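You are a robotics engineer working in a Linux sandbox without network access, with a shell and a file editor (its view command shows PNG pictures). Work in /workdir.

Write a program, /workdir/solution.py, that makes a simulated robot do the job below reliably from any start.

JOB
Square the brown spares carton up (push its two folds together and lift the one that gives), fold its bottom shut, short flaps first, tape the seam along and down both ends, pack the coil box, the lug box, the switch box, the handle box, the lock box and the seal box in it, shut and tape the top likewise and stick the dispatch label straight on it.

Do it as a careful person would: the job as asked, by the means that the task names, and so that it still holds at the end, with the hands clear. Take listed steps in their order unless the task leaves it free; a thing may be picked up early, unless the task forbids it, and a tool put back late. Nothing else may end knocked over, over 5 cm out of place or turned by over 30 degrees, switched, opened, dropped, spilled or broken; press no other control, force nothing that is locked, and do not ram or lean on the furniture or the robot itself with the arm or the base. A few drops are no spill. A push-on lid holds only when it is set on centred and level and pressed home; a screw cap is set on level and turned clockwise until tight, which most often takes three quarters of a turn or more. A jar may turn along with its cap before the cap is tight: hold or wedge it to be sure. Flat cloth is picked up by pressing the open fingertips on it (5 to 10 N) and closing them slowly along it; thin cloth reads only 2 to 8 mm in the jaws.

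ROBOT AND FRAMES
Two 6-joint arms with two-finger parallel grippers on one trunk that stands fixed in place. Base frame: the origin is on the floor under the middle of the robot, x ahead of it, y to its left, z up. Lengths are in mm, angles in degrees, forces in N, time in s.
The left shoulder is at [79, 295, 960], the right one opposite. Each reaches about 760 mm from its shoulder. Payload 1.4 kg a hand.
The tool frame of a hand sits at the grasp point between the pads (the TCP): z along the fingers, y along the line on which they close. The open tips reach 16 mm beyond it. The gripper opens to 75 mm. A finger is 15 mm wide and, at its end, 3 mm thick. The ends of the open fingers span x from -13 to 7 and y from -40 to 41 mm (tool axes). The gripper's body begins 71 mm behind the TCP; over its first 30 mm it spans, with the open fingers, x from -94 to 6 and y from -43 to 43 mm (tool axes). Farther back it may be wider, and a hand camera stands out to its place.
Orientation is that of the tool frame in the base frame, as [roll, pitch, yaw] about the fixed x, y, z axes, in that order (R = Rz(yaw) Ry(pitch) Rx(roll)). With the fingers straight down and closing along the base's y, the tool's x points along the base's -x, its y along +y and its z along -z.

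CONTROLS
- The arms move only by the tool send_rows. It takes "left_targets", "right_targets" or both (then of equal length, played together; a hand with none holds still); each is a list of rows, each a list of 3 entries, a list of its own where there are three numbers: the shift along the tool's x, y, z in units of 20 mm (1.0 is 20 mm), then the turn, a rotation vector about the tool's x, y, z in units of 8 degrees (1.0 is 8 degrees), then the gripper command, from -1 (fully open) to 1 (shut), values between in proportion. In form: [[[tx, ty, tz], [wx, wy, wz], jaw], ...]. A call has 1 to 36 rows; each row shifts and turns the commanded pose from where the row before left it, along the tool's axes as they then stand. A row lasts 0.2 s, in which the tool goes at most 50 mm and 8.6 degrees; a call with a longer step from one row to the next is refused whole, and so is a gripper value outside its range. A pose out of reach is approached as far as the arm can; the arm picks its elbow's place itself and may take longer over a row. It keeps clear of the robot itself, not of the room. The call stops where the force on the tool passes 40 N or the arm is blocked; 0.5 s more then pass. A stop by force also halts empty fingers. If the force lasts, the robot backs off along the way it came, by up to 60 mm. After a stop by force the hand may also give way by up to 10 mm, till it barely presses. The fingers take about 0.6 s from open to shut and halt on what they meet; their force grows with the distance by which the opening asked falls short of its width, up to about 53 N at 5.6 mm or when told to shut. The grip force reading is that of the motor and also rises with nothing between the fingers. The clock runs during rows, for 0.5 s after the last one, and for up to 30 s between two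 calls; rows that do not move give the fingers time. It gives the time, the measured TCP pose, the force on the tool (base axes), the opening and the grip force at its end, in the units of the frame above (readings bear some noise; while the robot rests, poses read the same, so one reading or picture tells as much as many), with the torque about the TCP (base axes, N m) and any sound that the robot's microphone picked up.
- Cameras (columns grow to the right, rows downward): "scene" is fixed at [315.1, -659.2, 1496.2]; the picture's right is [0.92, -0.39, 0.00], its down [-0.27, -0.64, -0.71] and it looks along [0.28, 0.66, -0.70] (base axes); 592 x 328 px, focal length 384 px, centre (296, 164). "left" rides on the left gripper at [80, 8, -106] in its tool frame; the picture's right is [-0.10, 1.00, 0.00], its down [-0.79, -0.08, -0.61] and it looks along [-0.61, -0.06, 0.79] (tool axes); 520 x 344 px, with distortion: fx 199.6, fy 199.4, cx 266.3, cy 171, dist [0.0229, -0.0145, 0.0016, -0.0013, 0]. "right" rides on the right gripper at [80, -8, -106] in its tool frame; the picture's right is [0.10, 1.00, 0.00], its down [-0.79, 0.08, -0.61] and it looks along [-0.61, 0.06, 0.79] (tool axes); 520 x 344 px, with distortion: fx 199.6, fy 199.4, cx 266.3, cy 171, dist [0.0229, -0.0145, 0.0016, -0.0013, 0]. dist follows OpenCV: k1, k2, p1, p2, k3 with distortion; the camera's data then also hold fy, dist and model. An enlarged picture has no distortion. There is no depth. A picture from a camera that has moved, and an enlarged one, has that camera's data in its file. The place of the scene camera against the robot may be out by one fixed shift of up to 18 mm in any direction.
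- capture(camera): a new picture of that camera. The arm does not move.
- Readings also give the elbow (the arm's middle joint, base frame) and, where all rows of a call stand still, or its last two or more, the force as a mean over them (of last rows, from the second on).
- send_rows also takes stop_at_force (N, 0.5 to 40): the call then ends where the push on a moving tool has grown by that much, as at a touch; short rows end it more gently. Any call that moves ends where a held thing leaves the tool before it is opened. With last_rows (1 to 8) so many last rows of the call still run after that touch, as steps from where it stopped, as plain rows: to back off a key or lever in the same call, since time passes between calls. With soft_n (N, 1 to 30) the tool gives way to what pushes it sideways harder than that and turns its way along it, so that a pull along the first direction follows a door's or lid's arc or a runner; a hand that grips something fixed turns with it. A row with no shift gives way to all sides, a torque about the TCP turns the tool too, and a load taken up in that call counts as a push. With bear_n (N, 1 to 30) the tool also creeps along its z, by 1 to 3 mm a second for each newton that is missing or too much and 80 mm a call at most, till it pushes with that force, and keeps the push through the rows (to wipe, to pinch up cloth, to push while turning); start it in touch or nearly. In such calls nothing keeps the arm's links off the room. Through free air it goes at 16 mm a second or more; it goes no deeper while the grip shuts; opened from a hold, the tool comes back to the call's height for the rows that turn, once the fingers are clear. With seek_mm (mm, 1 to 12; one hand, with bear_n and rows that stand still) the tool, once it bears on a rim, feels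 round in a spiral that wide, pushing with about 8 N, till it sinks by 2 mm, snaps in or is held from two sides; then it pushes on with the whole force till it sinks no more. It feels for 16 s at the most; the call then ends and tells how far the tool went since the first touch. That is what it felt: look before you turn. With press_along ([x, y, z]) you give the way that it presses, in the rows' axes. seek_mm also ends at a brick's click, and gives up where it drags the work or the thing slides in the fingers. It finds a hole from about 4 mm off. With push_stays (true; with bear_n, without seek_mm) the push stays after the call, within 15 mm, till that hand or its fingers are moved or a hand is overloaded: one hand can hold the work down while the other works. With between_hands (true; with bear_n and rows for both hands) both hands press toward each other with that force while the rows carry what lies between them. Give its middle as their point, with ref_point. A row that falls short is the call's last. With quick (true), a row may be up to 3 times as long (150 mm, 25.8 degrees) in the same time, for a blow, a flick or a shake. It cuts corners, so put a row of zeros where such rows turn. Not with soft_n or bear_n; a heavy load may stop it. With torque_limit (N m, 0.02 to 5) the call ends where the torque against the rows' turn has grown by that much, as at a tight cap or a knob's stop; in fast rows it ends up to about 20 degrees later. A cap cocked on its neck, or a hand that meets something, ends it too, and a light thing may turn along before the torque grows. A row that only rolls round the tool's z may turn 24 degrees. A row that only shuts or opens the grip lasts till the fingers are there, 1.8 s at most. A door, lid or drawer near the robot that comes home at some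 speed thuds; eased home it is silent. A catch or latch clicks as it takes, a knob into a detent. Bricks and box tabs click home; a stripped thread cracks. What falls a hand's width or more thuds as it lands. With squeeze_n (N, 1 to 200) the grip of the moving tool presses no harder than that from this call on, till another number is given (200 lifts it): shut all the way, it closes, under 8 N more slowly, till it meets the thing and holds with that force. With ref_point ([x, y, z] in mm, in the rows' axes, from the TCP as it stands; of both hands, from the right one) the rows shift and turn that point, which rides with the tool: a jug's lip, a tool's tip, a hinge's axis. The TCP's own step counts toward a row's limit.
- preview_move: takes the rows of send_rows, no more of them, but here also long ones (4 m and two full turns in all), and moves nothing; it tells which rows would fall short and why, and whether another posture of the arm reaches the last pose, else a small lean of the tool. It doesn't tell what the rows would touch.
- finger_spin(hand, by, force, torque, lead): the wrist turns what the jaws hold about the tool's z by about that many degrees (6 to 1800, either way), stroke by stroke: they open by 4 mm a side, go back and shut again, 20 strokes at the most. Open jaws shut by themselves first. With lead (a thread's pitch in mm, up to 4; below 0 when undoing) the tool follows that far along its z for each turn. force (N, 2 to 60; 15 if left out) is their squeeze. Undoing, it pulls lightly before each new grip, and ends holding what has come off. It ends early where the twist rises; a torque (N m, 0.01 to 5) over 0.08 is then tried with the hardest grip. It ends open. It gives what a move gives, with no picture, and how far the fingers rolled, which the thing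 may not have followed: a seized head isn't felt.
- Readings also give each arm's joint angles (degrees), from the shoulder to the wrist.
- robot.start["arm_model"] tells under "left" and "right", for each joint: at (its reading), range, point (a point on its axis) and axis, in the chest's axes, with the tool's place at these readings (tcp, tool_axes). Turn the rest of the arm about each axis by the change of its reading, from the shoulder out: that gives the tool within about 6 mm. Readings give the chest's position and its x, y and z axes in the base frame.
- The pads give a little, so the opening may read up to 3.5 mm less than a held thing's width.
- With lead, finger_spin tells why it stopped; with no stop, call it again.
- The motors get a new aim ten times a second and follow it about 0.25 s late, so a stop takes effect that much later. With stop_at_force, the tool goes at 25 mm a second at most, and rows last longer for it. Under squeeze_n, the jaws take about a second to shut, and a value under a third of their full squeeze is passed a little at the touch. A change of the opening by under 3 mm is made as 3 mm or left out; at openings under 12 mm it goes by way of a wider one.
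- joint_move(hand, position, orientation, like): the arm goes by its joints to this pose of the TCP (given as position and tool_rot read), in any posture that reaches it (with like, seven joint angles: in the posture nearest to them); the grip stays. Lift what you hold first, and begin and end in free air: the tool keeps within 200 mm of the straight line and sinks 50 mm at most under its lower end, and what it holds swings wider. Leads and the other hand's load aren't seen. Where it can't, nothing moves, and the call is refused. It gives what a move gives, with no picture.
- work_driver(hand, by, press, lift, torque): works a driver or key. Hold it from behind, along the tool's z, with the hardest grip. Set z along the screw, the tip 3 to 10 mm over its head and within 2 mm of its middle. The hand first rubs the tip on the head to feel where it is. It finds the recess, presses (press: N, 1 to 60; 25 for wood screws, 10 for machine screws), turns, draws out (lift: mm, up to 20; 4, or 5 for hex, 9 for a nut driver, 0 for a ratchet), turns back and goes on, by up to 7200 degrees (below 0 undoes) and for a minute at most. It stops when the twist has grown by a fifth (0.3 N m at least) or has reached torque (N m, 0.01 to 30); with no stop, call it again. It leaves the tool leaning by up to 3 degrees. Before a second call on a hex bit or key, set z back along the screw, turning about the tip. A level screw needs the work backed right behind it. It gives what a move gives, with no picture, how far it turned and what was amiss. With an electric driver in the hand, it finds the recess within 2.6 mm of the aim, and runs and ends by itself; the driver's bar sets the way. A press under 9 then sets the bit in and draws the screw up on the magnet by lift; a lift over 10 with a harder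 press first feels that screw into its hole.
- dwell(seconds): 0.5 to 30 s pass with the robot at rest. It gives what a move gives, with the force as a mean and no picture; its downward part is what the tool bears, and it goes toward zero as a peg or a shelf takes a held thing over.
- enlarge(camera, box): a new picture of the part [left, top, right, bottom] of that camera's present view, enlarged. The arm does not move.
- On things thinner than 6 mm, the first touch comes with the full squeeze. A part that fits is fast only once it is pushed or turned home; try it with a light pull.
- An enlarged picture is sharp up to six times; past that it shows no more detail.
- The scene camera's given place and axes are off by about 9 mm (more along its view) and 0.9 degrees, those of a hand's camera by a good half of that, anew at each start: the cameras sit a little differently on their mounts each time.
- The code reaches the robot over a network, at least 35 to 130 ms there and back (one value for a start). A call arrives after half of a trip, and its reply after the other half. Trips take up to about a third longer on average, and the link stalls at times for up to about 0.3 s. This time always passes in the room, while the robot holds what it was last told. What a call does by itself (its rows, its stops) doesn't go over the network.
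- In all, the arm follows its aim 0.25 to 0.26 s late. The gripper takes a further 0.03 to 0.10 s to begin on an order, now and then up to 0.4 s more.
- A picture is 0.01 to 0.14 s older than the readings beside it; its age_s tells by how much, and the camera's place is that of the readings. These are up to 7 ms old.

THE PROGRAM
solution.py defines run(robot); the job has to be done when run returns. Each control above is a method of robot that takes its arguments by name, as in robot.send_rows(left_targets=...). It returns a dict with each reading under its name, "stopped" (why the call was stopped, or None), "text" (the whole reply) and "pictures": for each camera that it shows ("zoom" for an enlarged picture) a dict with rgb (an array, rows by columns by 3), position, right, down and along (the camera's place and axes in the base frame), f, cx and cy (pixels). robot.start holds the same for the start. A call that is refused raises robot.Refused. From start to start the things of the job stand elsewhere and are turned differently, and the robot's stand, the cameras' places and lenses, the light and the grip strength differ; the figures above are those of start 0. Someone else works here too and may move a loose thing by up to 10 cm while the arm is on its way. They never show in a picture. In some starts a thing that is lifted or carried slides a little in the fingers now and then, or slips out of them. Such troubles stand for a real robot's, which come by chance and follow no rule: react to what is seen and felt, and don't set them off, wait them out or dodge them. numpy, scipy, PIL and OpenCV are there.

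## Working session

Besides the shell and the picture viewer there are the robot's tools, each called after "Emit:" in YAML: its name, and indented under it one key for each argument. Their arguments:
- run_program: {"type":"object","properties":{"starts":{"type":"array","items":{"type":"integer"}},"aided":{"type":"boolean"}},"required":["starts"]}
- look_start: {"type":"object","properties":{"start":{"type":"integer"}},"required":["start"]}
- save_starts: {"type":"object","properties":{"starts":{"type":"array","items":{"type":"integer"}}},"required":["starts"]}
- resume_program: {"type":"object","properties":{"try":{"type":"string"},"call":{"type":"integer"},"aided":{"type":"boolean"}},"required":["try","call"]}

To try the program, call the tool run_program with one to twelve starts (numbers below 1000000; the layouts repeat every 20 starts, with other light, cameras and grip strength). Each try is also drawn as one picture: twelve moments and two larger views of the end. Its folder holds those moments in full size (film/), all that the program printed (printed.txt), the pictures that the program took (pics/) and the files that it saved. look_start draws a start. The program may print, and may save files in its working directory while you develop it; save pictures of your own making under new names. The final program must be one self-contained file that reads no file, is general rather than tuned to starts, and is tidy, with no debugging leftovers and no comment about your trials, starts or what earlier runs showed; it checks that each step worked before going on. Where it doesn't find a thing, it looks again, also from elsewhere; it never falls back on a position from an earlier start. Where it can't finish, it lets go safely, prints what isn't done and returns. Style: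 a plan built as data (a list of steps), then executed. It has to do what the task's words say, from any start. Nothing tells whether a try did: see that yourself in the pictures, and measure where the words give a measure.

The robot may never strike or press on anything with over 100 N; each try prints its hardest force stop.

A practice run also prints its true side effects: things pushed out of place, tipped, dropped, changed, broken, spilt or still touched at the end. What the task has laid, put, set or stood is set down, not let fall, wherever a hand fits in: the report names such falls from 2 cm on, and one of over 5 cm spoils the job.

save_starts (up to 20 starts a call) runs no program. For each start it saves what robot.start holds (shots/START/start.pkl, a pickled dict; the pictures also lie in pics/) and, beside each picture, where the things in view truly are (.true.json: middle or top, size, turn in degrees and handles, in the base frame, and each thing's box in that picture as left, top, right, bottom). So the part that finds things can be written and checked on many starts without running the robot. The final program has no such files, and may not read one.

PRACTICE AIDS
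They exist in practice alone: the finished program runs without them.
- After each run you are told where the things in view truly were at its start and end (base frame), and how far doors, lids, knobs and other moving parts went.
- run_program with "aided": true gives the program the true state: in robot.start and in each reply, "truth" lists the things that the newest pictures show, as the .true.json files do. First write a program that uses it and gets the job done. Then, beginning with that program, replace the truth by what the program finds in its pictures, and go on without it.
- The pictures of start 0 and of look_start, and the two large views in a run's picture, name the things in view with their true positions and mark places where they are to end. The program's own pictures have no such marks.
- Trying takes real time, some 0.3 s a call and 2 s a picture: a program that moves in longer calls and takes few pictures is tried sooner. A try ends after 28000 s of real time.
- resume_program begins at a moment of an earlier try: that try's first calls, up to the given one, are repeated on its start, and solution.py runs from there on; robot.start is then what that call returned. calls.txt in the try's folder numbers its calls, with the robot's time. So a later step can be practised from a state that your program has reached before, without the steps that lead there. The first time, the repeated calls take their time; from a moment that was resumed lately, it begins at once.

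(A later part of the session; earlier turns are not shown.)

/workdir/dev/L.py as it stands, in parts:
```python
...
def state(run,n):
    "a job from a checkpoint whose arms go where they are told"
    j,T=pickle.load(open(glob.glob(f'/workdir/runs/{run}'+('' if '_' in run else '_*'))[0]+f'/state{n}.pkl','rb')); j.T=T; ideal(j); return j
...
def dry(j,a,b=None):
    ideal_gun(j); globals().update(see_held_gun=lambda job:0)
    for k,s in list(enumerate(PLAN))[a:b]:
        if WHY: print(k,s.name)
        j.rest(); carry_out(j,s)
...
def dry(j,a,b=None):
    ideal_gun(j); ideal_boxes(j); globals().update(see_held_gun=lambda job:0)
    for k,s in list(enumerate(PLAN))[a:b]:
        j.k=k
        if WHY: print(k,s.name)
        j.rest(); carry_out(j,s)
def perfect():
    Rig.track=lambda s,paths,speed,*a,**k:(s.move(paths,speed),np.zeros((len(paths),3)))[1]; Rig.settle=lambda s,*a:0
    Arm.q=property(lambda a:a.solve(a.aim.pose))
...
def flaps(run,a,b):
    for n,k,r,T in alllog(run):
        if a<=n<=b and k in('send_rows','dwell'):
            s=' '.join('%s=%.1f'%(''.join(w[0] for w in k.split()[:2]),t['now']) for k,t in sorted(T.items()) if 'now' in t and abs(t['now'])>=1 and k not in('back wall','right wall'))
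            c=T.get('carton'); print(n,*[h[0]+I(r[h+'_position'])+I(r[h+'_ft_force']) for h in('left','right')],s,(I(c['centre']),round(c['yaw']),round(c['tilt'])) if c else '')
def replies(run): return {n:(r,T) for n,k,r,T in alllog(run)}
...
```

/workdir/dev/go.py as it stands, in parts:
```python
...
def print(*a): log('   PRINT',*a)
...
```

```bash
cd /workdir/dev; cat src/60_carton.py
```

```text
# ------------------------------------------------------------------------------------------ erecting the carton

ACROSS = -90.0      # the carton's yaw for most of the work
CREASE_TIME = 12    # seconds for which a crease is held to make it set
SPRING_BACK = 0.6   # the share of its fold that a crease keeps then
# Where the hands reach the carton best at each stage, and how far its middle has to be from the table's edge.
STATIONS = {'opening': (Carton(390, -230, ACROSS), 75),
            'turning': (Carton(400, -145, ACROSS, 90), 95),
            'packing': (Carton(385, -65, ACROSS, 90, False, 90), 85),
            'taping': (Carton(428, -140, -34, 90, False, 90, 90, 90, 90, 90), 85)}


def see_carton(job, guesses=(), **steps):
    """Look at the carton from rest and fit its place and the named angles: near the guesses, or else farther afield."""
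    job.rest()
    afield = list(itertools.product(range(-80, 81, 40), range(-80, 81, 40), (-25, 0, 25)))
    for margin, shifts in ((70, [ZERO]), (220, afield)):
        evidence = Evidence(job.look(job.carton, margin), 'carton', 'table pale dark')
        fits = [evidence.fit([guess.moved_to(guess.x + x, guess.y + y, guess.yaw + turn) for x, y, turn in shifts],
                             rounds=3, x=12, y=12, yaw=4, **steps) for guess in (job.carton, *guesses)]
        carton = evidence.fit(fits, x=12, y=12, yaw=4, **steps)
        if evidence.support(carton) > 0.8 and carton.is_near(job.carton, margin - 20, 180):
            job.things['carton'] = carton
            return carton
    raise Trouble('the carton is not in view')


def see_carried(job, guesses=()):
    """Look at the carton after it has been carried; while it is empty, it may have swung round between the fingertips."""
    onward = job.carton.tipped()
    swung = [onward.tipped().tipped()] + [onward] * onward.lying
    return see_carton(job, [*guesses, *swung * (job.carton.is_rigid and not job.packed)])


def suitability(job, station, near):
    """How much room there is for a station's work, boxes aside, where a thing stands; far below 0 if there is none."""
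    place, trial = STATIONS[station][0].moved_to(near.x, near.y, near.yaw), copy(job)
    fixtures = {'gun': job.gun_place, **{name: job.things[name] for name in ('feeder', 'label', 'card')}}
    trial.things, trial.held_gun, shapes, ways = {**fixtures, 'carton': place}, HeldGun(Pose()), [place], []
    if station == 'opening':
        shapes += [place.bent(90), place.bent(145), slid(job.carton, place, 0.5), slid(job.carton, place, 0.8)]
        ways = [([way for way in opening_ways(trial, 0) if way.arm is arm], ['carton']) for arm in job.arms]
    if station == 'taping':
        ways = [(peeling_ways(trial, fixtures['label']), ['feeder', 'label']), ([rubbing_way(trial, 0)], ['carton'])]
        ways += [(rolling_ways(trial, stretch), ['carton', 'gun']) for stretch in STRETCHES.values()]
    room = min(fixture.room([shape.hull for shape in shapes]) for fixture in fixtures.values())
    return min([1, 0.5 + room / 50 - 9 * (room < 4)] + [2 * trial.merit(*each) for each in ways])


def choose_station(job, station):
    """The place on the table nearest to the best one that is still suitable if it is missed a little."""
    wanted, inset = STATIONS[station]
    spots = [(max(wanted.x + x, job.edge + inset), wanted.y + y) for x in range(0, -75, -10) for y in range(-70, 50, 10)]
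    best, best_worth = None, -np.inf
    for detour, x, y in sorted({(norm(vec(x - wanted.x, y - wanted.y)) / 100, x, y) for x, y in spots}):
        if 1 - detour > best_worth:
            worth = min(suitability(job, station, Thing(x + miss, y - miss, wanted.yaw)) for miss in (-8, 8)) - detour
            if worth > best_worth:
                best, best_worth = wanted.moved_to(x, y, wanted.yaw), worth
    return best


def is_at_station(job, station, length, angle):
    carton, place = job.carton, job.stations[station]
    return carton.is_near(place, 8, 3) or carton.is_near(place, length, angle) and suitability(job, station, carton) > -5


def slid(carton, goal, share):
    """The flat carton on its way to a goal: it comes away from the things behind it before it goes sideways."""
    y = carton.y + share * min(share, 1) * (goal.y - carton.y)
    return replace(carton.towards(goal, share), y=y, yaw=carton.towards(goal, min(share, 1)).yaw)


def slide_ways(job, goal, share):
    """Ways to draw the flat carton a share of the way to a goal with a fingertip of each hand."""
    feet = [slid(job.carton, goal, each).foot for each in np.linspace(0, share, 5)]
    for arm, along, near, lean in itertools.product(job.arms, (60, 90, 115, 140), (40, -20, -55, -95), (0, 10, 25, 40, 55)):
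        spot = vec(-arm.side * along - 25, near, 2 * BOARD)
        if min(foot(spot)[0] for foot in feet) < job.edge + 15:
            continue
        R = feet[0].R.T @ fingers(bearing(arm, feet[0](spot)), lean)
        drag = (feet[-1](spot) - feet[0](spot)) / (norm(feet[-1](spot) - feet[0](spot)) + 5)
        touch, end = (Aim.against(foot(spot), foot.R @ R, -Z, 7) for foot in (feet[0], feet[-1]))
        stroke = [Aim.against(foot(spot), foot.R @ R, -Z, 7, 5.5 * drag) for foot in feet]
        aims = [touch.relaxed().shifted(50 * Z), touch.relaxed(), touch, *stroke, end, end.relaxed(),
                end.relaxed().shifted(50 * Z)]
        yield Way(arm, aims, cost=lean / 150 + abs(abs(spot[0]) - 120) / 150)


def slide_flat(job):
    """The fingers go a little farther than the carton is to go, unless it has just been turned too far."""
    carton, goal = see_carton(job), job.stations['opening']
    creep = min(25 / (carton.foot.distance(goal.foot) @ (1, 2) + 1), 0.6)
    turn = np.clip(wrap(goal.yaw - carton.yaw), -8, 8)
    beyond, job.last_turn = replace(goal, yaw=goal.yaw + (0.25 + 0.6 * np.sign(turn * job.last_turn)) * turn), turn
    pairs = (job.choose_pair(slide_ways(job, beyond, share), ['carton']) for share in (1 + creep, 1, 0.6))
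    pair = needed(next(filter(None, pairs), None), 'slide the carton')
    job.begin(*pair)
    job.follow(pair, 1, speed=14)
    job.things['carton'] = slid(carton, goal, 0.9)


def flat_in_place(job):
    see_carton(job)
    return is_at_station(job, 'opening', 25, 6 + job.attempt)


def wedge_ways(job, pushes):
    """Ways for the left fingertips to lie on the table against the left fold and meet some pushes there."""
    carton, inward = job.carton, job.carton.foot.R[:, 0]
    crease = carton.foot((-WIDTH / 2 * cos(carton.corner) - LENGTH / 2 - 2, 0, 2))
    for toe in (0, 12, 25):
        R = fingers(carton.yaw + toe, 45, 90)
        aims = [Aim.at(crease - 20 * inward + 35 * Z, R), Aim.at(crease - 15 * inward, R), Aim.at(crease, R, -1 * Z)]
        yield Way(job.left, aims + [Aim.at(crease, R, push * inward - (3 + push / 4) * Z) for push in pushes], cost=toe / 100)


def opening_ways(job, force):
    """Ways to hold the left fold while the right one is pushed towards it and lifted.

    The push only opens the carton if it meets the lower layer on the left and the upper one on the right,
    so the right fingers lean back a little.
    """
    carton, along = job.carton, job.carton.foot.R[:, 0]
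    stages = [(2, 10), (9, 12), (9, force), (14, 20), (20, 12), (40, 7), (60, 5), (80, 4), (98, 4)]    # angle, push
    if carton.corner > 9:
        stages = [(carton.corner, 1)] + [stage for stage in stages if stage[0] > carton.corner + 5]
    yield from wedge_ways(job, [push for _, push in stages])
    pivot = carton.foot((LENGTH / 2 - WIDTH / 2 * cos(carton.corner)) * X)
    tips = [pivot + (WIDTH * cos(angle) + 5 + 6 * sin(angle)) * along + max(0.85 * WIDTH * sin(angle) - 3, 1) * Z
            for angle, _ in stages]
    for lean in (0, 10, 20):
        R = spin(along, lean) @ fingers(carton.yaw + 180, -4, -90)
        part = TIP + 9 * min(lean, 1) * X
        aims = [Aim.at(tips[0] + shift, R, part=part) for shift in (20 * along + 35 * Z, 20 * along, ZERO)]
        aims += [Aim.at(tip, R, -push * along, part) for tip, (_, push) in zip(tips, stages)]
        yield Way(job.right, aims, cost=lean / 100)


def open_up(job):
    if job.attempt and job.carton.corner < 9 and not flat_in_place(job):
        slide_flat(job)
        see_carton(job)
    pair = needed(job.choose_pair(opening_ways(job, min(25 + 3 * job.attempt, 32)), ['carton']), 'reach both folds')
    job.begin(*pair)
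    job.follow(pair, 1, speed=9)
    job.rig.wait(CREASE_TIME)
    left, right = (way.aims for way in pair)
    aside = right[-3].relaxed().shifted(60 * job.carton.foot.R[:, 0])
    job.rig.move({job.right: [right[-2], right[-3].relaxed(), aside], job.left: [left[2], left[2], left[0]]}, 12)
    job.things['carton'] = job.carton.bent(60)


def opened(job):
    return see_carton(job, [job.carton.bent(corner) for corner in (2, 20, 40, 80)], corner=8).corner > 38


def bending_ways(job, angles):
    """Ways to lay the side of the right fingers on the raised fold and lead the walls through some angles."""
    carton, along = job.carton, job.carton.foot.R[:, 0]
    pivot = carton.foot((LENGTH / 2 - WIDTH / 2 * cos(carton.corner) + 2, 0, BOARD + 2))
    folds = [pivot + WIDTH * (cos(angle) * along + sin(angle) * Z) for angle in angles]
    pushes = np.interp(angles, (50, 90, 115, 140), (4, 1.5, 0, -1.5))
    for toe in (0, 15, 30):
        R, side = fingers(carton.yaw + toe, 38, 90), vec(-5, 9, -6)
        aims = [Aim.at(fold, R, -5 * Z - push * along, side) for fold, push in zip(folds, pushes)]
        first, last = aims[0].relaxed(), aims[-1].relaxed()
        yield Way(job.right, [first.shifted(25 * (along + Z)), first, *aims[:-1], last, last.shifted(30 * (along + Z))],
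                  cost=toe / 100)


def overbend(job):
    """Lean the walls past upright, so that they spring back square; while they are low, the left hand backs the carton up."""
    carton = job.carton
    job.rest()
    angles = [*np.linspace(carton.corner, 92, 3), 115, job.wall_bend, 115, 90]
    scenes = [carton.bent(angle).blocks() for angle in angles[:1] * 2 + angles + angles[-1:]]
    way = needed(job.choose(bending_ways(job, angles), ['carton'], scenes), 'reach the top of the carton')
    raising = job.right.balls(way.joints()[:5], way.gap)
    wedges = [each for each in wedge_ways(job, [2]) if apart(job.left.balls(each.joints()[-1], each.gap), raising) > 0]
    wedge = job.choose(wedges, ['carton']) if carton.corner < 75 else None
    if wedge:
        job.begin(wedge)
        job.follow([wedge], 1)
    job.begin(way)
    job.follow([way], 1, 5, speed=9)
    job.things['carton'] = carton.bent(90)
    if wedge:
        job.follow([wedge], 0, 1)
        job.rest(job.left)
    job.follow([way], 5, 7, speed=9)
    job.rig.wait(CREASE_TIME)
    job.follow([way], 7, speed=9)


def square(job):
    short = 90 - see_carton(job, corner=6).corner
    job.wall_bend = min(job.wall_bend + short, 152)
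    return abs(short) < 4


# ---------------------------------------------------------------------------------- turning and folding the carton

def carry_ways(job, poses, hold):
    """Ways to squeeze the carton between the edges of two fingertips, either side of `hold`, and take it through poses."""
    lifts = [ZERO] + [job.carton_weight / 2 * Z] * (len(poses) - 2) + [ZERO]
    squeeze = 11 if job.carton.is_rigid else 5
    for arm, phase, lean, flip in itertools.product(job.arms, range(0, 360, 4), (20, 28, 33, 38, 46, 55), (0, 180)):
        own, spot = spin(X, phase) @ spin(Y, arm.side * lean) @ spin(Z, 90 + flip), hold - arm.side * (LENGTH / 2 + BOARD) * X
        aims = [Aim.against(pose(spot), pose.R @ own, arm.side * pose.R[:, 0], squeeze, lift) for pose, lift in zip(poses, lifts)]
        first, last = aims[0].relaxed(), aims[-1].relaxed()
        before, after = (-arm.side * pose.R[:, 0] for pose in (poses[0], poses[-1]))
        yield Way(arm, [first.shifted(25 * before), first, *aims, last, last.shifted(25 * after)], cost=abs(38 - lean) / 100)


def carry(job, end, settle=0):
    """Carry the carton just above the table till its middle has the pose `end`.

    It does the last `settle` degrees of a tilt by itself as it is set down. For a tilt it is held at its centre
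    of mass, and otherwise higher up, so that it hangs level.
    """
    carton = job.carton
    start, turned = carton.middle, end @ Pose(R=spin(X, settle))
    aloft = [start.towards(turned, share) for share in np.linspace(0, 1, 6)]
    lows = [min(block.corners()[:, 2].min() for block in carton.blocks(pose)) for pose in aloft]
    aloft = [pose.shifted((TABLE + 18 - low) * Z) for pose, low in zip(aloft, lows)]
    scenes = [carton.blocks(pose) for pose in [start] * 3 + aloft + [end] * 3]
    ways = carry_ways(job, [start, *aloft, turned], carton.centre_of_mass if settle else 20 * start.R[2])
    pair = needed(job.choose_pair(ways, ['carton'], scenes), 'take the carton by its ends')
    job.begin(*pair)
    job.follow(pair, 1, 3, speed=10)
    shifts = job.rig.track({way.arm: way.aims[3:-3] for way in pair}, 10, squeezing=True) * (1, 1, 0)
    job.rig.move({way.arm: [way.arm.shifted_in_reach(aim, shift) for aim in way.aims[-3:]]
                  for way, shift in zip(pair, shifts)}, 10)


def tip_over(job):
    """Turn the side that faces the robot up."""
    goal = at_station(job, 'turning').tipped()
    carry(job, goal.middle @ Pose(R=spin(X, 180 * goal.lying)), settle=12)
    job.things['carton'] = goal


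def bottom_up(job):
    return not see_carton(job, [job.carton.tipped()]).lying


def top_in_front(job):
    return see_carried(job).lower == 90


def top_up(job):
    return top_in_front(job) and not job.carton.lying


def at_station(job, station):
    place = job.stations[station]
    return job.carton.moved_to(place.x, place.y, place.yaw)


def lift_over(job, station):
    goal = at_station(job, station)
    carry(job, goal.middle)
    job.things['carton'] = goal


def arrived(job, station):
    see_carried(job, [at_station(job, other) for other in STATIONS])
    return is_at_station(job, station, 20, 7)


class Push(NamedTuple):
    """A fingertip's push on a flap: the flap's angle, the distance from its crease, and the force."""
    angle: float
    reach: float
    force: np.ndarray


def turning_pushes(carton, name, angle, torque):
    """Pushes that fold a flap over. They lag behind its turn, so as not to drive the fingertip down to the crease."""
    angles = np.linspace(getattr(carton, name), angle, 6)
    reaches, lags = np.interp(angles, (30, 90), (63, 55)), np.interp(angles, (30, 90), (20, 0))
    forces = 1000 * torque / reaches * (angles > angles[0]) * (0.6 if angles[0] > 30 else 1)
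    return [Push(each, reach, force * carton.flap(name, each - lag).R[:, 1])
            for each, reach, lag, force in zip(angles, reaches, lags, forces)]


def fold_ways(job, arm, name, pushes):
    """Ways for a fingertip to give a flap some pushes."""
    upright = job.carton.flap(name, 0).R
    flaps = [job.carton.flap(name, push.angle) for push in pushes]
    for toe, lean, roll, straighten in itertools.product(range(-75, 76, 25), (25, 38, 50, 62), range(-90, 91, 45), (0, 28)):
        start, aims = fingers(atan(upright[1, 1], upright[0, 1]) + toe, lean, roll), []
        for flap, push in zip(flaps, pushes):
            R = spin(upright[:, 0], -straighten * (push.angle / pushes[-1].angle) ** 3) @ start
            aims.append(Aim.against(flap((0, -BOARD / 2, push.reach)), R, flap.R[:, 1], drag=push.force))
        yield Way(arm, [aims[0].shifted(-25 * flaps[0].R[:, 1])] + aims, cost=abs(toe) / 300 + abs(lean - 50) / 200, note=name)


def fold(job, **pushes):
    """Give two opposite flaps their pushes, and hold the last ones till the creases have set."""
    carton, rig = job.carton, job.rig
    scenes = [replace(carton, **{name: push.angle for name, push in zip(pushes, stage)}).blocks()
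              for stage in zip(*pushes.values())]
    ways = [way for name in pushes
            for way in fold_ways(job, job.left if name in ('left', 'back') else job.right, name, pushes[name])]
    pair = needed(job.choose_pair(ways, ['carton'], scenes[:1] + scenes), 'reach the flaps')
    job.begin(*pair)
    rig.track({way.arm: way.aims[1:] + way.aims[-1:] for way in pair}, 7)
    rig.wait(CREASE_TIME)
    paths = {}
    for arm, aims, _, _, name in pair:
        angle = pushes[name][-1].angle
        wanted, felt = (atan(*carton.flap(name, 0).local(pose(TIP))[1:]) for pose in (aims[-1].pose, arm.pose))
        job.update_carton(**{name: SPRING_BACK * (angle + felt - wanted)})
        back = [aim.relaxed() for aim, push in zip(aims[1:], pushes[name]) if angle / 2 < push.angle < angle][::-1]
        paths[arm] = back + [back[-1].shifted(-45 * back[-1].pose.R[:, 2])]
    rig.move(paths, 9)


def fold_short(job):
    job.update_carton(**dict.fromkeys(('left', 'right'), min(job.carton.left, job.carton.right, 70)))
    fold(job, **{name: turning_pushes(job.carton, name, 146, 0.27) for name in ('left', 'right')})


def short_folded(job):
    """Whether the short flaps lie low enough not to catch the long ones, which is felt better than seen."""
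    led_through = min(job.carton.left, job.carton.right) > 83 - 2 * job.attempt
    log('   felt',job.carton.left,job.carton.right)
    carton = see_carton(job, [replace(job.carton, left=10), replace(job.carton, right=10)], left=20, right=20)
    return led_through and min(carton.left, carton.right) > 45


def fold_long(job):
    """Fold one flap while a fingertip low on the other backs the carton up; then hold it down and fold the other."""
    if job.attempt and max(job.carton.front, job.carton.back) < 25:
        job.update_carton(left=50, right=50)
        fold_short(job)
        see_carton(job)
    job.update_carton(left=88, right=88, front=min(job.carton.front, 55), back=min(job.carton.back, 55))
    first, second = ('back', 'front') if job.carton.back > job.carton.front + 15 else ('front', 'back')
    leading, following = (turning_pushes(job.carton, name, 90, 0.42) for name in (first, second))
    waiting = [Push(following[0].angle, np.interp(push.angle, (50, 90), (42, 63)), -0.8 * push.force * (1, 1, 0))
               for push in leading]
    holding = [leading[-1]._replace(force=-13 * Z - 0.7 * push.force * (1, 1, 0)) for push in following]
    fold(job, **{first: leading + holding, second: waiting + following})


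def long_folded(job):
    guesses = [replace(job.carton, front=front, back=back) for front, back in ((5, 54), (54, 5), (5, 5))]
    carton = see_carton(job, guesses, front=16, back=16)
    return min(carton.front, carton.back) > 42
```

```bash
cd /workdir/dev; cat > y1.py <<'E'
exec(open('L.py').read())
flaps('097_start83',420,500)
E
python3 y1.py; grep -n "== 1[6-9]\|seen" /workdir/runs/097_start83/log.txt | sed -n '/== 16/,/== 19/p' | cut -c1-200
```

```text
420 l(287,210,1081)(0,-1,0) r(219,-301,1096)(0,0,0) bb=90.4 fb=90.4 lb=92.0 lw=89.7 rb=91.4 ('(324,-148,866)', -92, 90)
421 l(393,2,873)(0,0,1) r(219,-301,1096)(0,0,0) bb=90.4 fb=90.4 ft=1.4 lb=92.0 lw=89.7 ('(324,-148,866)', -92, 90)
422 l(393,2,873)(0,-1,0) r(389,-300,859)(1,1,1) fb=90.4 lb=92.0 lw=89.7 rb=91.4 ('(324,-148,866)', -92, 90)
423 l(392,1,864)(-1,1,1) r(386,-298,856)(0,1,-1) fb=90.4 lb=92.0 lw=89.7 rb=91.4 ('(324,-148,866)', -92, 90)
424 l(392,0,865)(-1,0,0) r(388,-299,856)(0,0,-1) fb=90.4 lb=92.0 lw=89.7 rb=91.4 ('(324,-148,866)', -92, 90)
425 l(393,-1,867)(0,-1,-1) r(388,-299,856)(0,0,0) fb=90.4 lb=92.0 lw=89.7 rb=91.4 ('(324,-148,866)', -92, 90)
426 l(389,-31,870)(0,12,2) r(389,-270,858)(1,-9,0) fb=90.4 lb=92.0 lw=89.7 rb=91.4 ('(324,-147,866)', -92, 90)
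427 l(389,-31,884)(0,10,-1) r(388,-270,874)(0,-9,-2) fb=90.4 lb=92.0 lw=89.7 rb=91.3 ('(324,-147,882)', -92, 90)
428 l(390,-30,907)(1,11,0) r(387,-270,896)(0,-11,-1) fb=90.4 lb=92.0 lw=89.7 rb=91.2 ('(327,-146,922)', -92, 105)
429 l(389,-30,916)(-1,10,0) r(387,-270,906)(0,-10,0) fb=90.4 lb=92.0 lw=89.7 rb=91.2 ('(335,-146,948)', -92, 121)
430 l(390,-29,911)(-3,11,-1) r(385,-269,903)(-1,-10,0) fb=90.4 lb=91.8 lw=89.7 rb=91.1 ('(348,-146,958)', -91, 136)
431 l(391,-29,899)(-1,11,0) r(386,-269,888)(-2,-10,0) fb=90.3 lb=91.5 lw=89.7 rb=91.0 ('(365,-148,954)', -91, 152)
432 l(391,-28,876)(-1,11,-1) r(389,-268,867)(0,-11,0) fb=90.3 lb=91.1 lw=89.7 rb=90.9 ('(384,-147,937)', -90, 167)
433 l(396,0,827)(0,0,1) r(385,-297,823)(-2,1,0) fb=90.3 lb=90.8 lw=89.7 rb=90.8 ('(403,-150,895)', -91, 180)
434 l(289,211,1086)(1,-1,0) r(385,-296,824)(-1,0,0) bb=90.4 fb=90.3 ft=1.2 rb=90.8 ('(403,-150,895)', -91, 180)
435 l(289,211,1086)(1,0,0) r(220,-303,1097)(0,-1,-1) fb=90.3 ft=1.2 lw=89.7 rb=90.8 ('(403,-150,895)', -91, 180)
439 l(289,211,1086)(0,-1,0) r(220,-303,1097)(0,0,0) fb=90.3 ft=1.2 lw=89.7 rb=90.8 ('(403,-150,895)', -91, 180)
440 l(379,1,833)(1,0,1) r(220,-303,1097)(0,0,1) bb=90.4 fb=90.3 ft=1.2 lb=90.8 lw=89.7 ('(403,-150,895)', -91, 180)
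441 l(379,1,833)(0,0,1) r(380,-301,820)(0,0,1) fb=90.3 lb=90.8 lw=89.7 rb=90.8 ('(403,-150,895)', -91, 180)
442 l(378,0,830)(0,0,1) r(376,-298,818)(0,0,1) lb=90.8 lw=89.7 rb=90.8 ('(403,-150,895)', -91, 180)
443 l(378,0,829)(-1,1,0) r(378,-299,820)(1,1,0) lb=90.8 lw=89.7 rb=90.8 ('(403,-150,895)', -91, 180)
444 l(379,-2,830)(-1,0,-1) r(378,-300,820)(0,0,0) fb=90.3 lb=90.8 lw=89.7 rb=90.8 ('(403,-150,895)', -91, 180)
445 l(378,-32,836)(-1,10,0) r(379,-270,825)(0,-9,-1) fb=90.3 lb=90.8 lw=89.7 rb=90.8 ('(403,-150,895)', -91, 180)
446 l(377,-31,850)(0,10,-1) r(377,-270,840)(0,-10,-2) fb=90.3 lb=90.8 lw=89.7 rb=90.7 ('(402,-149,910)', -91, 179)
447 l(383,-32,869)(-1,10,0) r(379,-271,857)(0,-11,0) fb=90.3 lb=90.6 lw=89.7 rb=90.6 ('(422,-151,920)', -92, 165)
448 l(385,-30,877)(-1,12,0) r(382,-269,867)(-1,-10,-1) fb=90.3 lb=90.6 lw=89.7 rb=90.5 ('(440,-149,918)', -91, 150)
449 l(391,-30,876)(-3,12,-1) r(387,-269,867)(-1,-10,-1) fb=90.3 lb=90.5 lw=89.7 rb=90.5 ('(457,-149,901)', -91, 134)
450 l(396,-29,868)(-2,11,-1) r(392,-268,860)(0,-11,-1) fb=90.3 lb=90.4 lw=89.7 rb=90.4 ('(468,-148,874)', -90, 117)
451 l(401,-29,854)(-2,10,-1) r(399,-269,847)(-1,-9,0) fb=90.3 lb=90.3 lw=89.7 rb=90.3 ('(475,-148,840)', -90, 102)
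452 l(404,-25,824)(0,0,0) r(398,-276,819)(1,0,0) fb=90.3 lb=90.2 lw=89.7 rb=90.1 ('(477,-148,792)', -90, 90)
455 l(418,-5,884)(0,-1,1) r(403,-296,876)(0,0,0) ft=1.1 lb=90.2 lw=89.7 rb=90.1 ('(477,-148,792)', -90, 90)
456 l(291,211,1081)(0,0,1) r(403,-296,877)(0,-1,0) fb=90.3 ft=1.1 rb=90.1 ('(477,-148,792)', -90, 90)
457 l(291,212,1080)(0,0,0) r(220,-304,1098)(-1,0,0) ft=1.1 lw=89.7 ('(477,-148,792)', -90, 90)
461 l(388,0,870)(0,2,0) r(219,-303,1097)(0,-1,0) bb=90.3 ft=1.1 lb=90.2 lw=89.7 ('(477,-148,792)', -90, 90)
462 l(388,0,870)(0,0,0) r(393,-298,858)(0,0,1) lb=90.2 lw=89.7 rb=90.1 ('(477,-148,792)', -90, 90)
463 l(385,2,865)(0,0,0) r(390,-297,857)(0,0,-1) lb=90.2 lw=89.7 rb=90.1 ('(477,-148,792)', -90, 90)
464 l(385,2,865)(-1,0,0) r(390,-297,857)(1,0,0) lb=90.2 lw=89.7 rb=90.1 ('(477,-148,792)', -90, 90)
465 l(386,2,865)(-2,1,0) r(390,-297,857)(1,0,0) lb=90.2 lw=89.7 rb=90.1 ('(477,-148,792)', -90, 90)
466 l(384,-30,873)(-1,10,0) r(385,-267,856)(-1,-10,0) lb=90.1 lt=6.3 lw=89.7 rb=90.1 rt=3.3 ('(475,-147,793)', -91, 90)
467 l(383,-29,887)(1,10,-1) r(384,-267,874)(0,-10,0) lb=90.1 lt=6.4 lw=89.7 rb=90.0 rt=3.3 ('(474,-147,808)', -91, 90)
468 l(386,-30,910)(-2,11,0) r(387,-268,894)(-1,-10,-2) lb=90.0 lt=6.9 lw=89.7 rb=90.0 rt=3.6 ('(456,-147,810)', -90, 75)
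469 l(384,-30,913)(-2,10,-1) r(389,-268,907)(-1,-10,-2) lb=90.0 lt=7.0 lw=89.7 rb=90.0 rt=3.6 ('(437,-149,808)', -88, 64)
470 l(389,-30,914)(-2,11,-1) r(386,-268,902)(-2,-10,-1) lb=90.0 lt=7.1 lw=89.7 rb=90.0 rt=3.7 ('(441,-149,810)', -90, 68)
471 l(390,-29,900)(0,9,-1) r(388,-267,890)(-1,-10,0) lb=90.0 lt=7.1 lw=89.7 rb=90.0 rt=3.7 ('(422,-147,789)', -89, 57)
472 l(391,-30,891)(-2,11,3) r(386,-268,880)(-2,-13,4) ft=1.1 lb=90.0 lt=9.0 lw=89.7 rb=90.0 rt=5.1 ('(419,-148,783)', -90, 57)
473 l(393,1,828)(2,-1,-1) r(389,-297,826)(0,1,-1) fb=90.3 lb=90.2 lt=1.4 lw=89.7 rb=90.2 rt=1.4 ('(353,-147,827)', -90, 119)
474 l(293,210,1085)(0,-1,1) r(389,-297,826)(-1,0,0) bb=90.3 fb=90.3 ft=1.1 rb=90.1 rt=1.4 ('(353,-147,827)', -90, 119)
475 l(293,210,1085)(1,-1,0) r(218,-304,1099)(0,0,1) bt=1.3 ft=1.1 lt=1.4 rb=90.0 rt=1.4 ('(353,-147,827)', -90, 119)
482 l(296,1,854)(-1,1,1) r(217,-304,1098)(0,-1,0) bb=90.3 bt=1.3 fb=90.2 ft=1.1 lb=90.0 lt=1.4 lw=89.7 ('(353,-147,827)', -90, 119)
483 l(296,1,854)(-1,0,0) r(278,-303,849)(1,0,0) ft=1.1 lb=90.0 lt=1.4 lw=89.7 rb=90.0 rt=1.4 ('(353,-147,827)', -90, 119)
484 l(297,-2,852)(-2,0,0) r(277,-302,847)(-1,1,0) ft=1.1 lb=90.0 lt=1.4 lw=89.7 rb=90.0 rt=1.4 ('(353,-147,827)', -90, 119)
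485 l(298,-32,856)(1,10,1) r(279,-274,848)(0,-10,-1) ft=1.1 lb=90.0 lt=1.4 lw=89.7 rb=90.0 rt=1.4 ('(352,-152,824)', -91, 118)
486 l(296,-31,870)(1,11,-1) r(277,-273,864)(0,-12,-2) ft=1.1 lb=90.0 lt=1.4 lw=89.7 rb=90.0 rt=1.4 ('(351,-152,839)', -91, 117)
487 l(321,-32,877)(2,10,-1) r(302,-274,866)(-2,-10,-1) ft=1.1 lb=90.0 lt=1.4 lw=89.7 rb=90.0 rt=1.4 ('(375,-153,845)', -91, 118)
488 l(337,-29,874)(0,12,0) r(322,-271,867)(-1,-9,0) ft=1.1 lb=90.0 lt=1.4 lw=89.7 rb=90.0 rt=1.4 ('(393,-149,841)', -90, 116)
489 l(360,-30,873)(-3,13,-1) r(350,-271,866)(-3,-11,-1) ft=1.1 lb=90.0 lt=1.4 lw=89.7 rb=90.0 rt=1.4 ('(415,-149,831)', -89, 107)
490 l(383,-29,873)(-2,11,-1) r(375,-270,866)(-1,-10,0) ft=1.1 lb=90.0 lt=1.4 lw=89.7 rb=90.0 rt=1.4 ('(436,-147,826)', -89, 102)
491 l(403,-28,872)(-2,11,-1) r(400,-268,866)(-3,-10,1) ft=1.1 lb=90.0 lt=1.4 lw=89.7 rb=90.0 rt=1.4 ('(459,-145,826)', -88, 102)
492 l(405,2,852)(2,-2,-1) r(403,-296,847)(0,0,0) ft=1.1 lb=90.0 lt=1.4 lw=89.7 rb=90.0 rt=1.4 ('(455,-144,792)', -89, 90)
493 l(292,211,1083)(0,0,1) r(403,-296,847)(0,0,-1) bt=1.3 fb=90.2 ft=1.1 rb=90.0 rt=1.4 ('(455,-144,792)', -89, 90)
494 l(292,211,1083)(0,-1,0) r(220,-304,1098)(0,0,0) bt=1.3 ft=1.1 lt=1.4 lw=89.7 rt=1.4 ('(455,-144,792)', -89, 90)
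498 l(398,5,835)(0,0,1) r(220,-304,1098)(-1,-1,0) bb=90.3 fb=90.2 ft=1.1 lb=90.0 lt=1.4 lw=89.7 ('(455,-144,792)', -89, 90)
499 l(398,5,835)(0,0,0) r(410,-295,822)(-1,0,1) ft=1.1 lb=90.0 lt=1.4 lw=89.7 rb=90.0 rt=1.4 ('(455,-144,792)', -89, 90)
500 l(394,5,828)(1,0,1) r(408,-294,819)(0,0,1) ft=1.1 lb=90.0 lt=1.4 lw=89.7 rb=90.0 rt=1.4 ('(455,-144,792)', -89, 90)
78:== 16 turn the carton back  #401
79:   seen (400,-146,-92) corner 89  (90,90,90,90) | true bb=90 fb=90 lb=92 lw=89 rb=91 c(324,-148,866) -92 90
81:== 17 lay it down  #420
82:   seen (400,-146,-91) corner 89 lying (0,0,0,0) | true fb=90 ft=1 lw=89 rb=90 c(403,-150,895) -91 180
84:== 18 stand it on its bottom  #439
90:   seen (398,-144,-90) corner 89  (90,90,90,90) | true ft=1 lw=89 c(477,-148,792) -90 90
92:== 18 stand it on its bottom AGAIN 1 #460
93:   seen (287,-148,-92) corner 89 lying (0,0,0,0) | true bt=1 ft=1 lt=1 rb=90 rt=1 rw=89 c(353,-147,827) -90 119
95:== 18 stand it on its bottom AGAIN 2 #497
96:   seen (385,-146,-90) corner 89 lying (90,90,90,90) | true bb=90 bt=1 fb=90 lw=89 rb=89 c(388,-150,742) -90 0
98:== 18 stand it on its bottom AGAIN 3 #531
99:   seen (404,-144,-91) corner 89  (90,90,90,90) | true bb=90 fb=90 lb=89 lw=89 rb=89 rt=1 c(329,-148,866) -91 90
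101:== 18 stand it on its bottom AGAIN 4 #549
102:   seen (402,-146,-90) corner 89 lying (0,0,0,0) | true fb=90 lt=1 lw=89 rb=89 rt=1 c(403,-149,895) -90 180
104:== 18 stand it on its bottom AGAIN 5 #566
105:   seen (401,-142,-89) corner 89  (0,0,0,0) | true bt=1 lt=1 lw=89 rt=1 c(479,-146,792) -90 90
107:== 19 pack the coil box  #583
```

```bash
cd /workdir/dev; cat src/90_plan.py; sed -n '/^class Carton/,/^class [A-BD-Z]/p' src/25_things.py
```

```text
# ---------------------------------------------------------------------------------------------------- the plan

class Step(NamedTuple):
    name: str
    act: Callable
    done: Callable    # looks or feels whether the step has worked
    args: tuple = ()
    at: str = None    # the station where the carton has to be
    tries: int = 4


PLAN = [
    Step('find everything', survey, all_found),
    Step('make room', make_room, room_made),
    Step('slide the flat carton into reach', slide_flat, flat_in_place, tries=6),
    Step('make room there', make_room, room_made),
    Step('push the folds together', open_up, opened),
    Step('square the carton up', overbend, square),
    Step('turn its bottom up', tip_over, bottom_up, at='turning'),
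    Step('fold the short bottom flaps', fold_short, short_folded, at='turning'),
    Step('turn the carton for taping its bottom', lift_over, arrived, ('taping',)),
    Step('fold the long bottom flaps', fold_long, long_folded, at='taping'),
    Step('fetch the tape gun', fetch_gun, has_gun, tries=6),
    *(Step(f'tape the {name} of the bottom', tape, taped, (name,), 'taping', 6) for name in STRETCHES),
    Step('lay the tape gun down', lay_gun_down, gun_down, tries=7),
    Step('turn the carton back', lift_over, arrived, ('turning',)),
    Step('lay it down', tip_over, top_in_front, at='turning'),
    Step('stand it on its bottom', tip_over, top_up, at='turning', tries=7),
    *(Step(f'pack the {name} box', pack, packed, (name,), 'turning', 6) for name in ('coil', 'lug', 'switch', 'handle')),
    Step('bring the carton between the hands', lift_over, arrived, ('packing',)),
    *(Step(f'pack the {name} box', pack, packed, (name,), 'packing', 6) for name in ('lock', 'seal')),
    Step('fold the short top flaps', fold_short, short_folded, at='packing'),
    Step('turn the carton for taping its top', lift_over, arrived, ('taping',)),
    Step('fold the long top flaps', fold_long, long_folded, at='taping'),
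    Step('fetch the tape gun again', fetch_gun, has_gun, tries=6),
    *(Step(f'tape the {name} of the top', tape, taped, (name,), 'taping', 6) for name in STRETCHES),
    Step('lay the tape gun down again', lay_gun_down, gun_down, tries=7),
    Step('put it back in its place', return_gun, gun_returned, tries=7),
    Step('take the label', take_label, has_label, at='taping'),
    Step('lay it on the carton', lay_label, labelled),
    Step('rub it down', rub_label, rubbed),
]


def back_off(job):
    """After a fault, let go of what is not being carried and draw the hands back."""
    for arm in job.arms:
        opening = job.rig.opening(arm)
        if opening < 12 and not job.held_label:
            arm.load = Load()
        if not arm.load.balls and opening > arm.gap + 2:
            job.rig.grip(arm, min(opening + 20, OPEN))
    if has_gun(job):
        job.rest(job.right)
    paths = {}
    for arm in job.arms:
        here = Aim(arm.tool(np.clip(arm.q, JOINT_LOW, JOINT_HIGH)))
        away = here.shifted(35 * Z - 35 * here.pose.R[:, 2])
        if here.pose.p[2] < TABLE + 280 and job.rate(Way(arm, [away], arm.gap), job.things, []) > 0:
            paths[arm] = [here, away]
    if paths:
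        job.rig.move(paths, 10)


def empty_hands(job):
    """Set down whatever the hands still carry."""
    if has_gun(job):
        lay_gun_down(job)
    job.rest()
    if job.held_label:
        job.held_label, job.left.load = None, Load()
        job.rig.grip(job.left, OPEN)


def recover(job):
    back_off(job)
    for arm in job.arms:
        if arm.load.box:
            set_box_down(job, arm)


def guarded(job, action, *args):
    """Gives what an action gives; where it fails, tells why and gets the hands clear."""
    for call in [lambda: action(job, *args)] + [lambda: recover(job)] * 3:
        try:
            return call()
        except Exception as trouble:
            print(f'Trouble: {trouble}')
    return None


def carry_out(job, step):
    """Act, after bringing the carton back if it has strayed from the step's station."""
    if step.at and not is_at_station(job, step.at, *((38, 14) if job.attempt < 2 else (12, 4))):
        empty_hands(job)
        lift_over(job, step.at)
        see_carton(job)
    step.act(job, *step.args)


def perform(job, step):
    """Repeat a step until its check passes or its tries are used up; a few more are granted where things slip."""
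    job.attempt, spare = 0, 6
    while job.attempt < step.tries:
        losses = job.rig.losses
        guarded(job, carry_out, step)
        if guarded(job, step.done, *step.args):
            return True
        if job.rig.losses > losses and spare:
            spare -= 1
        else:
            job.attempt += 1
    return False


def run(robot):
    job = Job(robot)
    for number, step in enumerate(PLAN):
        if not perform(job, step):
            guarded(job, empty_hands)
            print('Not done: ' + '; '.join(left.name for left in PLAN[number:]))
            return
    print('Done: the carton is packed, taped and labelled.')
class Carton(Thing):
    """The carton, by its middle. Its x runs along the long walls and its z towards the end that is worked on.

    That end faces up, or the robot while the carton lies on its front wall. Its flaps' angles go by their
    walls' names, from 0 (in line with the wall) to 90 (shut); `lower` is the angle of the other end's flaps.
    """
    corner: float = 2.0    # the angle between front and left wall
    lying: bool = True
    lower: float = 0.0
    front: float = 0.0
    right: float = 0.0
    back: float = 0.0
    left: float = 0.0

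    @property
    def middle(self):
        if self.lying:
            return self.foot @ Pose((BOARD + WIDTH / 2 * sin(self.corner)) * Z, spin(X, 90))
        return self.foot.shifted((LONG_HINGE + max(FLAP * cos(self.lower), BOARD / 2)) * Z)

    @property
    def lid(self):
        """The middle of the outer face that the shut long flaps make."""
        return self.middle @ Pose((LONG_HINGE + BOARD / 2) * Z)

    @property
    def hull(self):
        slant = WIDTH / 2 * vec(abs(cos(self.corner)), sin(self.corner), 0)
        return Block(self.middle, slant + (LENGTH / 2 + 2 * BOARD, BOARD, LONG_HINGE + FLAP))

    def bent(self, corner):
        """The lying carton with its walls at another angle and its front wall where it was."""
        x, y, _ = self.foot(WIDTH / 2 * (cos(corner) - cos(self.corner)) * X)
        return replace(self, x=x, y=y, corner=corner)

    def tipped(self):
        """The carton after a quarter turn that takes its top away from the robot."""
        if self.lying:
            return replace(self, lying=False)
        return replace(self, lying=True, lower=self.front, **dict.fromkeys(WALLS, self.lower))

    @property
    def is_rigid(self):
        return 90 in (self.lower, self.front)

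    @property
    def centre_of_mass(self):
        blocks = self.blocks(Pose())
        return np.average([block.pose.p for block in blocks], axis=0, weights=[block.half.prod() for block in blocks])

    def wall(self, name):
        """A wall's frame in the carton's (y inward), half its length and half its height."""
        side = WIDTH * vec(cos(self.corner), sin(self.corner), 0)
        flip = spin(Z, 180 * (name in ('back', 'left')))
        if name in ('front', 'back'):
            return Pose(flip @ -side / 2, flip) @ Pose(-BOARD / 2 * Y), LENGTH / 2, LONG_HINGE
        return Pose(flip @ X * LENGTH / 2, flip @ spin(Z, self.corner)) @ Pose(-BOARD / 2 * Y), WIDTH / 2, SHORT_HINGE

    def flap(self, name, angle):
        """An upper flap's frame: on its crease, y inward and z along the flap."""
        frame, _, hinge = self.wall(name)
        return self.middle @ frame @ Pose(hinge * Z, spin(X, -angle))

    def blocks(self, middle=None):
        middle, blocks = middle or self.middle, []
        for name in WALLS:
            frame, half, hinge = self.wall(name)
            frame = middle @ frame
            blocks.append(Block(frame, vec(half, BOARD / 2, hinge)))
            for height, angle in ((hinge, getattr(self, name)), (-hinge, 180 - self.lower)):
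                flap = frame @ Pose(height * Z, spin(X, -angle)) @ Pose(FLAP / 2 * Z)
                blocks.append(Block(flap, vec(half - SLOT, BOARD / 2, FLAP / 2)))
        return blocks


def flat_outline():
    """The outer edges of a flat carton's upper face, anticlockwise, in the frame of its foot."""
    end, fold = (LENGTH + WIDTH) / 2, (WIDTH - LENGTH) / 2
    short, long = SHORT_HINGE + FLAP, LONG_HINGE + FLAP
    half = [((end, 0), (end, SHORT_HINGE)), ((end - SLOT, LONG_HINGE), (end - SLOT, long)),
            ((end - SLOT, long), (fold + SLOT, long)), ((fold - SLOT, short), (SLOT - end, short)),
            ((SLOT - end, short), (SLOT - end, LONG_HINGE)), ((-end, SHORT_HINGE), (-end, 0))]
    edges = np.concatenate([half, np.array(half)[:, ::-1] * (1, -1)])
    height = 2 * BOARD + (np.minimum(edges[..., :1], fold) + end) * sin(Carton.corner)
    return np.concatenate([edges, height], axis=-1)
```

```bash
cd /workdir/dev; cat > y1.py <<'E'
exec(open('L.py').read())
R=replies('097_start83')
for n in (451,452,453,454): 
    r=R[n][0]; print(n,{k:v for k,v in r.items() if k.startswith('right') or k in('stopped','t')})
j=state('097_start83',439); perfect(); dry(j,18,19)
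E
python3 y1.py; grep -n "passed its limit" /workdir/runs/09[2-7]*/log.txt | grep '!!' | cut -c1-150; cat src/20_arm.py | sed -n 1,140p
```

```text
451 {'stopped': None, 't': 868.0, 'right_position': [398.6, -268.6, 846.7], 'right_tool_rot': [140.9, -8.5, -176.8], 'right_ft_force': [-1.4, -9.3, 0.1], 'right_torque': [-0.09, -0.02, 0.07], 'right_finger_gap': 0.0, 'right_finger_force': 42.7, 'right_joint angles': [-9.7, 45.4, 0.0, 83.6, 69.3, 53.9, -15.9], 'right_elbow': [265.0, -335.0, 1145.0], "right joints allow a turn about the tool's z of": [130.0, -100.0]}
452 {'stopped': 'stopped in row 10 (right hand): the force on the tool passed its limit at 40 N (the readings are from after the stop); the commanded pose is now the measured one', 't': 870.4, 'right_position': [397.9, -275.6, 818.6], 'right_tool_rot': [142.4, -8.8, -176.8], 'right_ft_force': [0.6, -0.2, 0.2], 'right_torque': [0.01, -0.01, 0.0], 'right_finger_gap': 0.0, 'right_finger_force': 0.0, 'right_joint angles': [-10.2, 48.2, 0.0, 84.9, 65.2, 55.6, -16.1], 'right_elbow': [273.0, -337.9, 1135.9], "right joints allow a turn about the tool's z of": [140.0, -100.0]}
453 {'stopped': None, 't': 871.2, 'right_position': [397.8, -275.6, 818.5], 'right_tool_rot': [142.4, -8.8, -176.8], 'right_ft_force': [0.0, -0.7, 0.4], 'right_torque': [-0.06, 0.0, 0.01], 'right_finger_gap': 0.0, 'right_finger_force': 0.0, 'right_joint angles': [-10.2, 48.3, 0.0, 84.9, 65.2, 55.6, -16.1], 'right_elbow': [273.9, -338.1, 1136.0]}
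454 {'stopped': None, 't': 872.0, 'right_position': [397.2, -276.3, 818.1], 'right_tool_rot': [142.4, -8.9, -176.8], 'right_ft_force': [0.0, -0.2, -0.1], 'right_torque': [0.03, -0.01, 0.01], 'right_finger_gap': 0.0, 'right_finger_force': 0.0, 'right_joint angles': [-10.3, 48.3, 0.0, 85.0, 65.2, 55.7, -16.2], 'right_elbow': [274.1, -339.2, 1136.2]}
18 stand it on its bottom
   way l  cost0.00 margin(37,41,41,41,53,64,55,38,16,21,21,20) q4 lug=39 table=57 own(50,25,25,25,25,25,25,25,25,25,25,50) sep=318
   way r  cost0.00 margin(16,13,13,14,27,43,47,34,17,22,22,19) q3 gun=66 table=28 own(50,25,25,25,25,25,25,25,25,25,25,50) sep=447
/workdir/runs/097_start83/log.txt:85:  !! 452 870.4 {'stopped': 'stopped in row 10 (right hand): the force on the tool passed its limit at 40 N (the r
/workdir/runs/097_start84/log.txt:86:  !! 502 928.2 {'stopped': 'stopped in row 1 (right hand): the force on the tool passed its limit at 40 N (the re
# -------------------------------------------------------------------------------------------------------- arms

JOINT_LOW = vec(-148, -88, 20, -88, -88, -118)
JOINT_HIGH = vec(148, 118, 175, 88, 88, 118)
JOINT_AXES = (Z, Y, Y, Y, -X, Z)
JOINT_SHIFTS = (ZERO, 20 * X, 264 * Z, vec(-60, 0, 245), 74 * Z, ZERO)
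STRAIGHT = atan(60, 245)    # the elbow's angle at full stretch
JOINT_GIVE = np.degrees(1 / vec(80, 80, 80, 10, 10, 10))    # degrees that a joint yields for each N m
FLEX = 0.055    # how far the links bend besides, as a share of that
LINK_WEIGHTS = ((1, 132 * Z, 14.4), (2, vec(-30, 0, 122), 9.6), (3, 59 * Z, 4.6), (5, 67 * Z, 9.8))
WRIST_TO_TCP = vec(44, 0, 166.3)
TIP = vec(-3, 0, 16)    # the middle of the fingers' ends, in the tool frame
OPEN = 75.0

# Balls (x, y, z, radius) that cover the links, the gripper's body with its camera, and one finger.
LINK_BALLS = {0: [(0, 0, 30, 55)], 1: [(0, 0, 90, 38), (0, 0, 170, 38), (0, 0, 264, 55)],
              2: [(-55, 0, 20, 46), (-60, 0, 90, 35), (-60, 0, 140, 34), (-60, 0, 190, 35), (-60, 0, 245, 45)],
              3: [(0, 0, 74, 36), (-52, 0, 74, 29), (-82, 0, 74, 29), (-38, 0, 34, 32)]}
HAND_BALLS = [(-44, 0, -125, 33), (-78, 0, -116, 18), (8, 0, -120, 10), (32, 0, -117, 10), (56, 0, -115, 11),
              (83, 0, -112, 22)] + [(x, y, -86, 19) for x in (-10, -44, -78) for y in (-27, 0, 27)]
FINGER_BALLS = [(2, 1, 11, 5), (-9, 1, 11, 5), (-2, 2, -4, 8), (-15, 2, -8, 8), (-3, 1, -26, 9), (-25, 1, -27, 9),
                (-3, 2, -48, 10), (-40, 2, -44, 10), (-5, 6, -64, 12), (-60, 4, -57, 11), (-82, 6, -65, 12)]
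FINGER_ENDS, LINKS = 12, 13    # so many of an arm's first balls cover the ends of its fingers, and of its last its links


def placed(frame, balls):
    """Local balls as they lie in a frame, or in each of an array of frames."""
    balls = np.asarray(balls, float)
    centres = frame.p[..., None, :] + balls[:, :3] @ np.swapaxes(frame.R, -1, -2)
    return np.concatenate([centres, np.broadcast_to(balls[:, 3:], centres.shape[:-1] + (1,))], axis=-1)


class Aim(NamedTuple):
    """Where a tool is truly to be, and the force and torque that it is to exert there."""
    pose: Pose
    force: np.ndarray = ZERO
    torque: np.ndarray = ZERO

    @staticmethod
    def at(point, R, force=ZERO, part=TIP):
        """The aim that brings a part of the tool, by default its tip, to a point and pushes with it."""
        lever = R @ part
        return Aim(Pose(point - lever, R), force, np.cross(lever, force) / 1000)

    @staticmethod
    def against(point, R, direction, force=0.0, drag=ZERO):
        """The aim that touches a point with the edge of the tip that leads in a direction, and pushes that way."""
        return Aim.at(point, R, force * direction + drag, TIP + vec(9, 3, 0) * np.clip(direction @ R / 0.15, -1, 1))

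    def relaxed(self):
        return Aim(self.pose)

    def shifted(self, shift):
        return self._replace(pose=self.pose.shifted(shift))

    def towards(self, other, share):
        return Aim(self.pose.towards(other.pose, share), self.force + (other.force - self.force) * share,
                   self.torque + (other.torque - self.torque) * share)


class Load(NamedTuple):
    """What a hand carries: balls that cover it, its weight and its centre of mass, in the tool frame."""
    balls: tuple = ()
    weight: float = 0.0
    centre: np.ndarray = ZERO
    box: object = None


class Arm:
    """Kinematics and state of one arm. Joint angles are the links' true ones unless they are called `motor`."""

    def __init__(self, name):
        self.name = name
        self.side = 1 if name == 'left' else -1
        self.base = vec(60, 300 * self.side, 960)
        self.offset = np.zeros(6)    # true less motor angles, found by the calibration
        self.flex = FLEX
        self.shift = ZERO            # true less given place of the base
        self.mount = Pose()          # the camera in the tool frame
        self.trim = np.zeros(6)      # added to the command to make up for friction
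        self.load = Load()
        self.gap = OPEN
        self.aim = self.command = self.reading = None

    def frames(self, q):
        frame, frames = Pose(self.base + self.shift), []
        for joint in range(6):
            frame = frame @ Pose(JOINT_SHIFTS[joint], spin(JOINT_AXES[joint], q[..., joint]))
            frames.append(frame)
        return frames

    def tool(self, q):
        return self.frames(q)[-1] @ Pose(WRIST_TO_TCP)

    def solve(self, pose):
        """Joint angles for a pose; out of reach, the elbow comes out beyond its range."""
        wrist = pose(-WRIST_TO_TCP) - self.base - self.shift
        yaw = atan(wrist[..., 1], wrist[..., 0])
        ahead, across = np.moveaxis(spin(Z, yaw)[..., :2], -1, 0)
        x, z = pose.R[..., 0], pose.R[..., 2]
        pitch = wrap(atan(dot(z, ahead), z[..., 2]) - 150) + 150
        out, up = dot(wrist, ahead) - 20 - 74 * sin(pitch), wrist[..., 2] - 74 * cos(pitch)
        fore = norm(JOINT_SHIFTS[3])
        bend = np.degrees(np.arccos(np.clip((out ** 2 + up ** 2 - 264 ** 2 - fore ** 2) / (2 * 264 * fore), -1, 1)))
        shoulder = atan(out, up) - atan(fore * sin(bend), 264 + fore * cos(bend))
        elbow = bend + STRAIGHT
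        level = ahead * cos(pitch)[..., None] - Z * sin(pitch)[..., None]
        return np.stack([yaw, shoulder, elbow, pitch - shoulder - elbow,
                         np.degrees(np.arcsin(np.clip(dot(z, across), -1, 1))),
                         atan(dot(x, np.cross(z, level)), dot(x, level))], axis=-1)

    @staticmethod
    def margin(q):
        """How far the joints are from the ends of their ranges; a nearly straight elbow counts by the reach left."""
        reach_left = 516 * (cos(3.1) - cos((q[..., 2] - STRAIGHT) / 2))
        return np.minimum(np.minimum(q - JOINT_LOW, JOINT_HIGH - q).min(axis=-1), 1.5 + 0.6 * reach_left)

    def shifted_in_reach(self, aim, shift):
        trials = (aim.shifted(share * shift) for share in (1, 0.6, 0.3))
        return next((trial for trial in trials if self.margin(self.solve(trial.pose)) > -2), aim)

    def balls(self, q, gap=None, load=None):
        """Balls that cover the arm, its hand and its load."""
        gap = self.gap if gap is None else gap
        frames = self.frames(q)
        hand = [(x, side * (y + gap / 2), z, r) for x, y, z, r in FINGER_BALLS for side in (-1, 1)]
        hand += HAND_BALLS + list((load or self.load).balls)
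        links = [placed(frames[link], balls) for link, balls in LINK_BALLS.items()]
        return np.concatenate([placed(frames[-1] @ Pose(WRIST_TO_TCP), hand)] + links, axis=-2)

    @staticmethod
    def elbow_room(balls):
        """How far the hand and its load are from the same arm's shoulder and upper arm."""
        return separation(balls[..., :-LINKS, :], balls[..., -LINKS:4 - LINKS, :])

    def efforts(self, q, force=ZERO, torque=ZERO):
        """The joint torques that bear the arm itself, and those that bear its load and exert a wrench."""
        frames = self.frames(q)
        tool = frames[-1] @ Pose(WRIST_TO_TCP)
        axes = np.array([frame.R @ axis for frame, axis in zip(frames, JOINT_AXES)])
```

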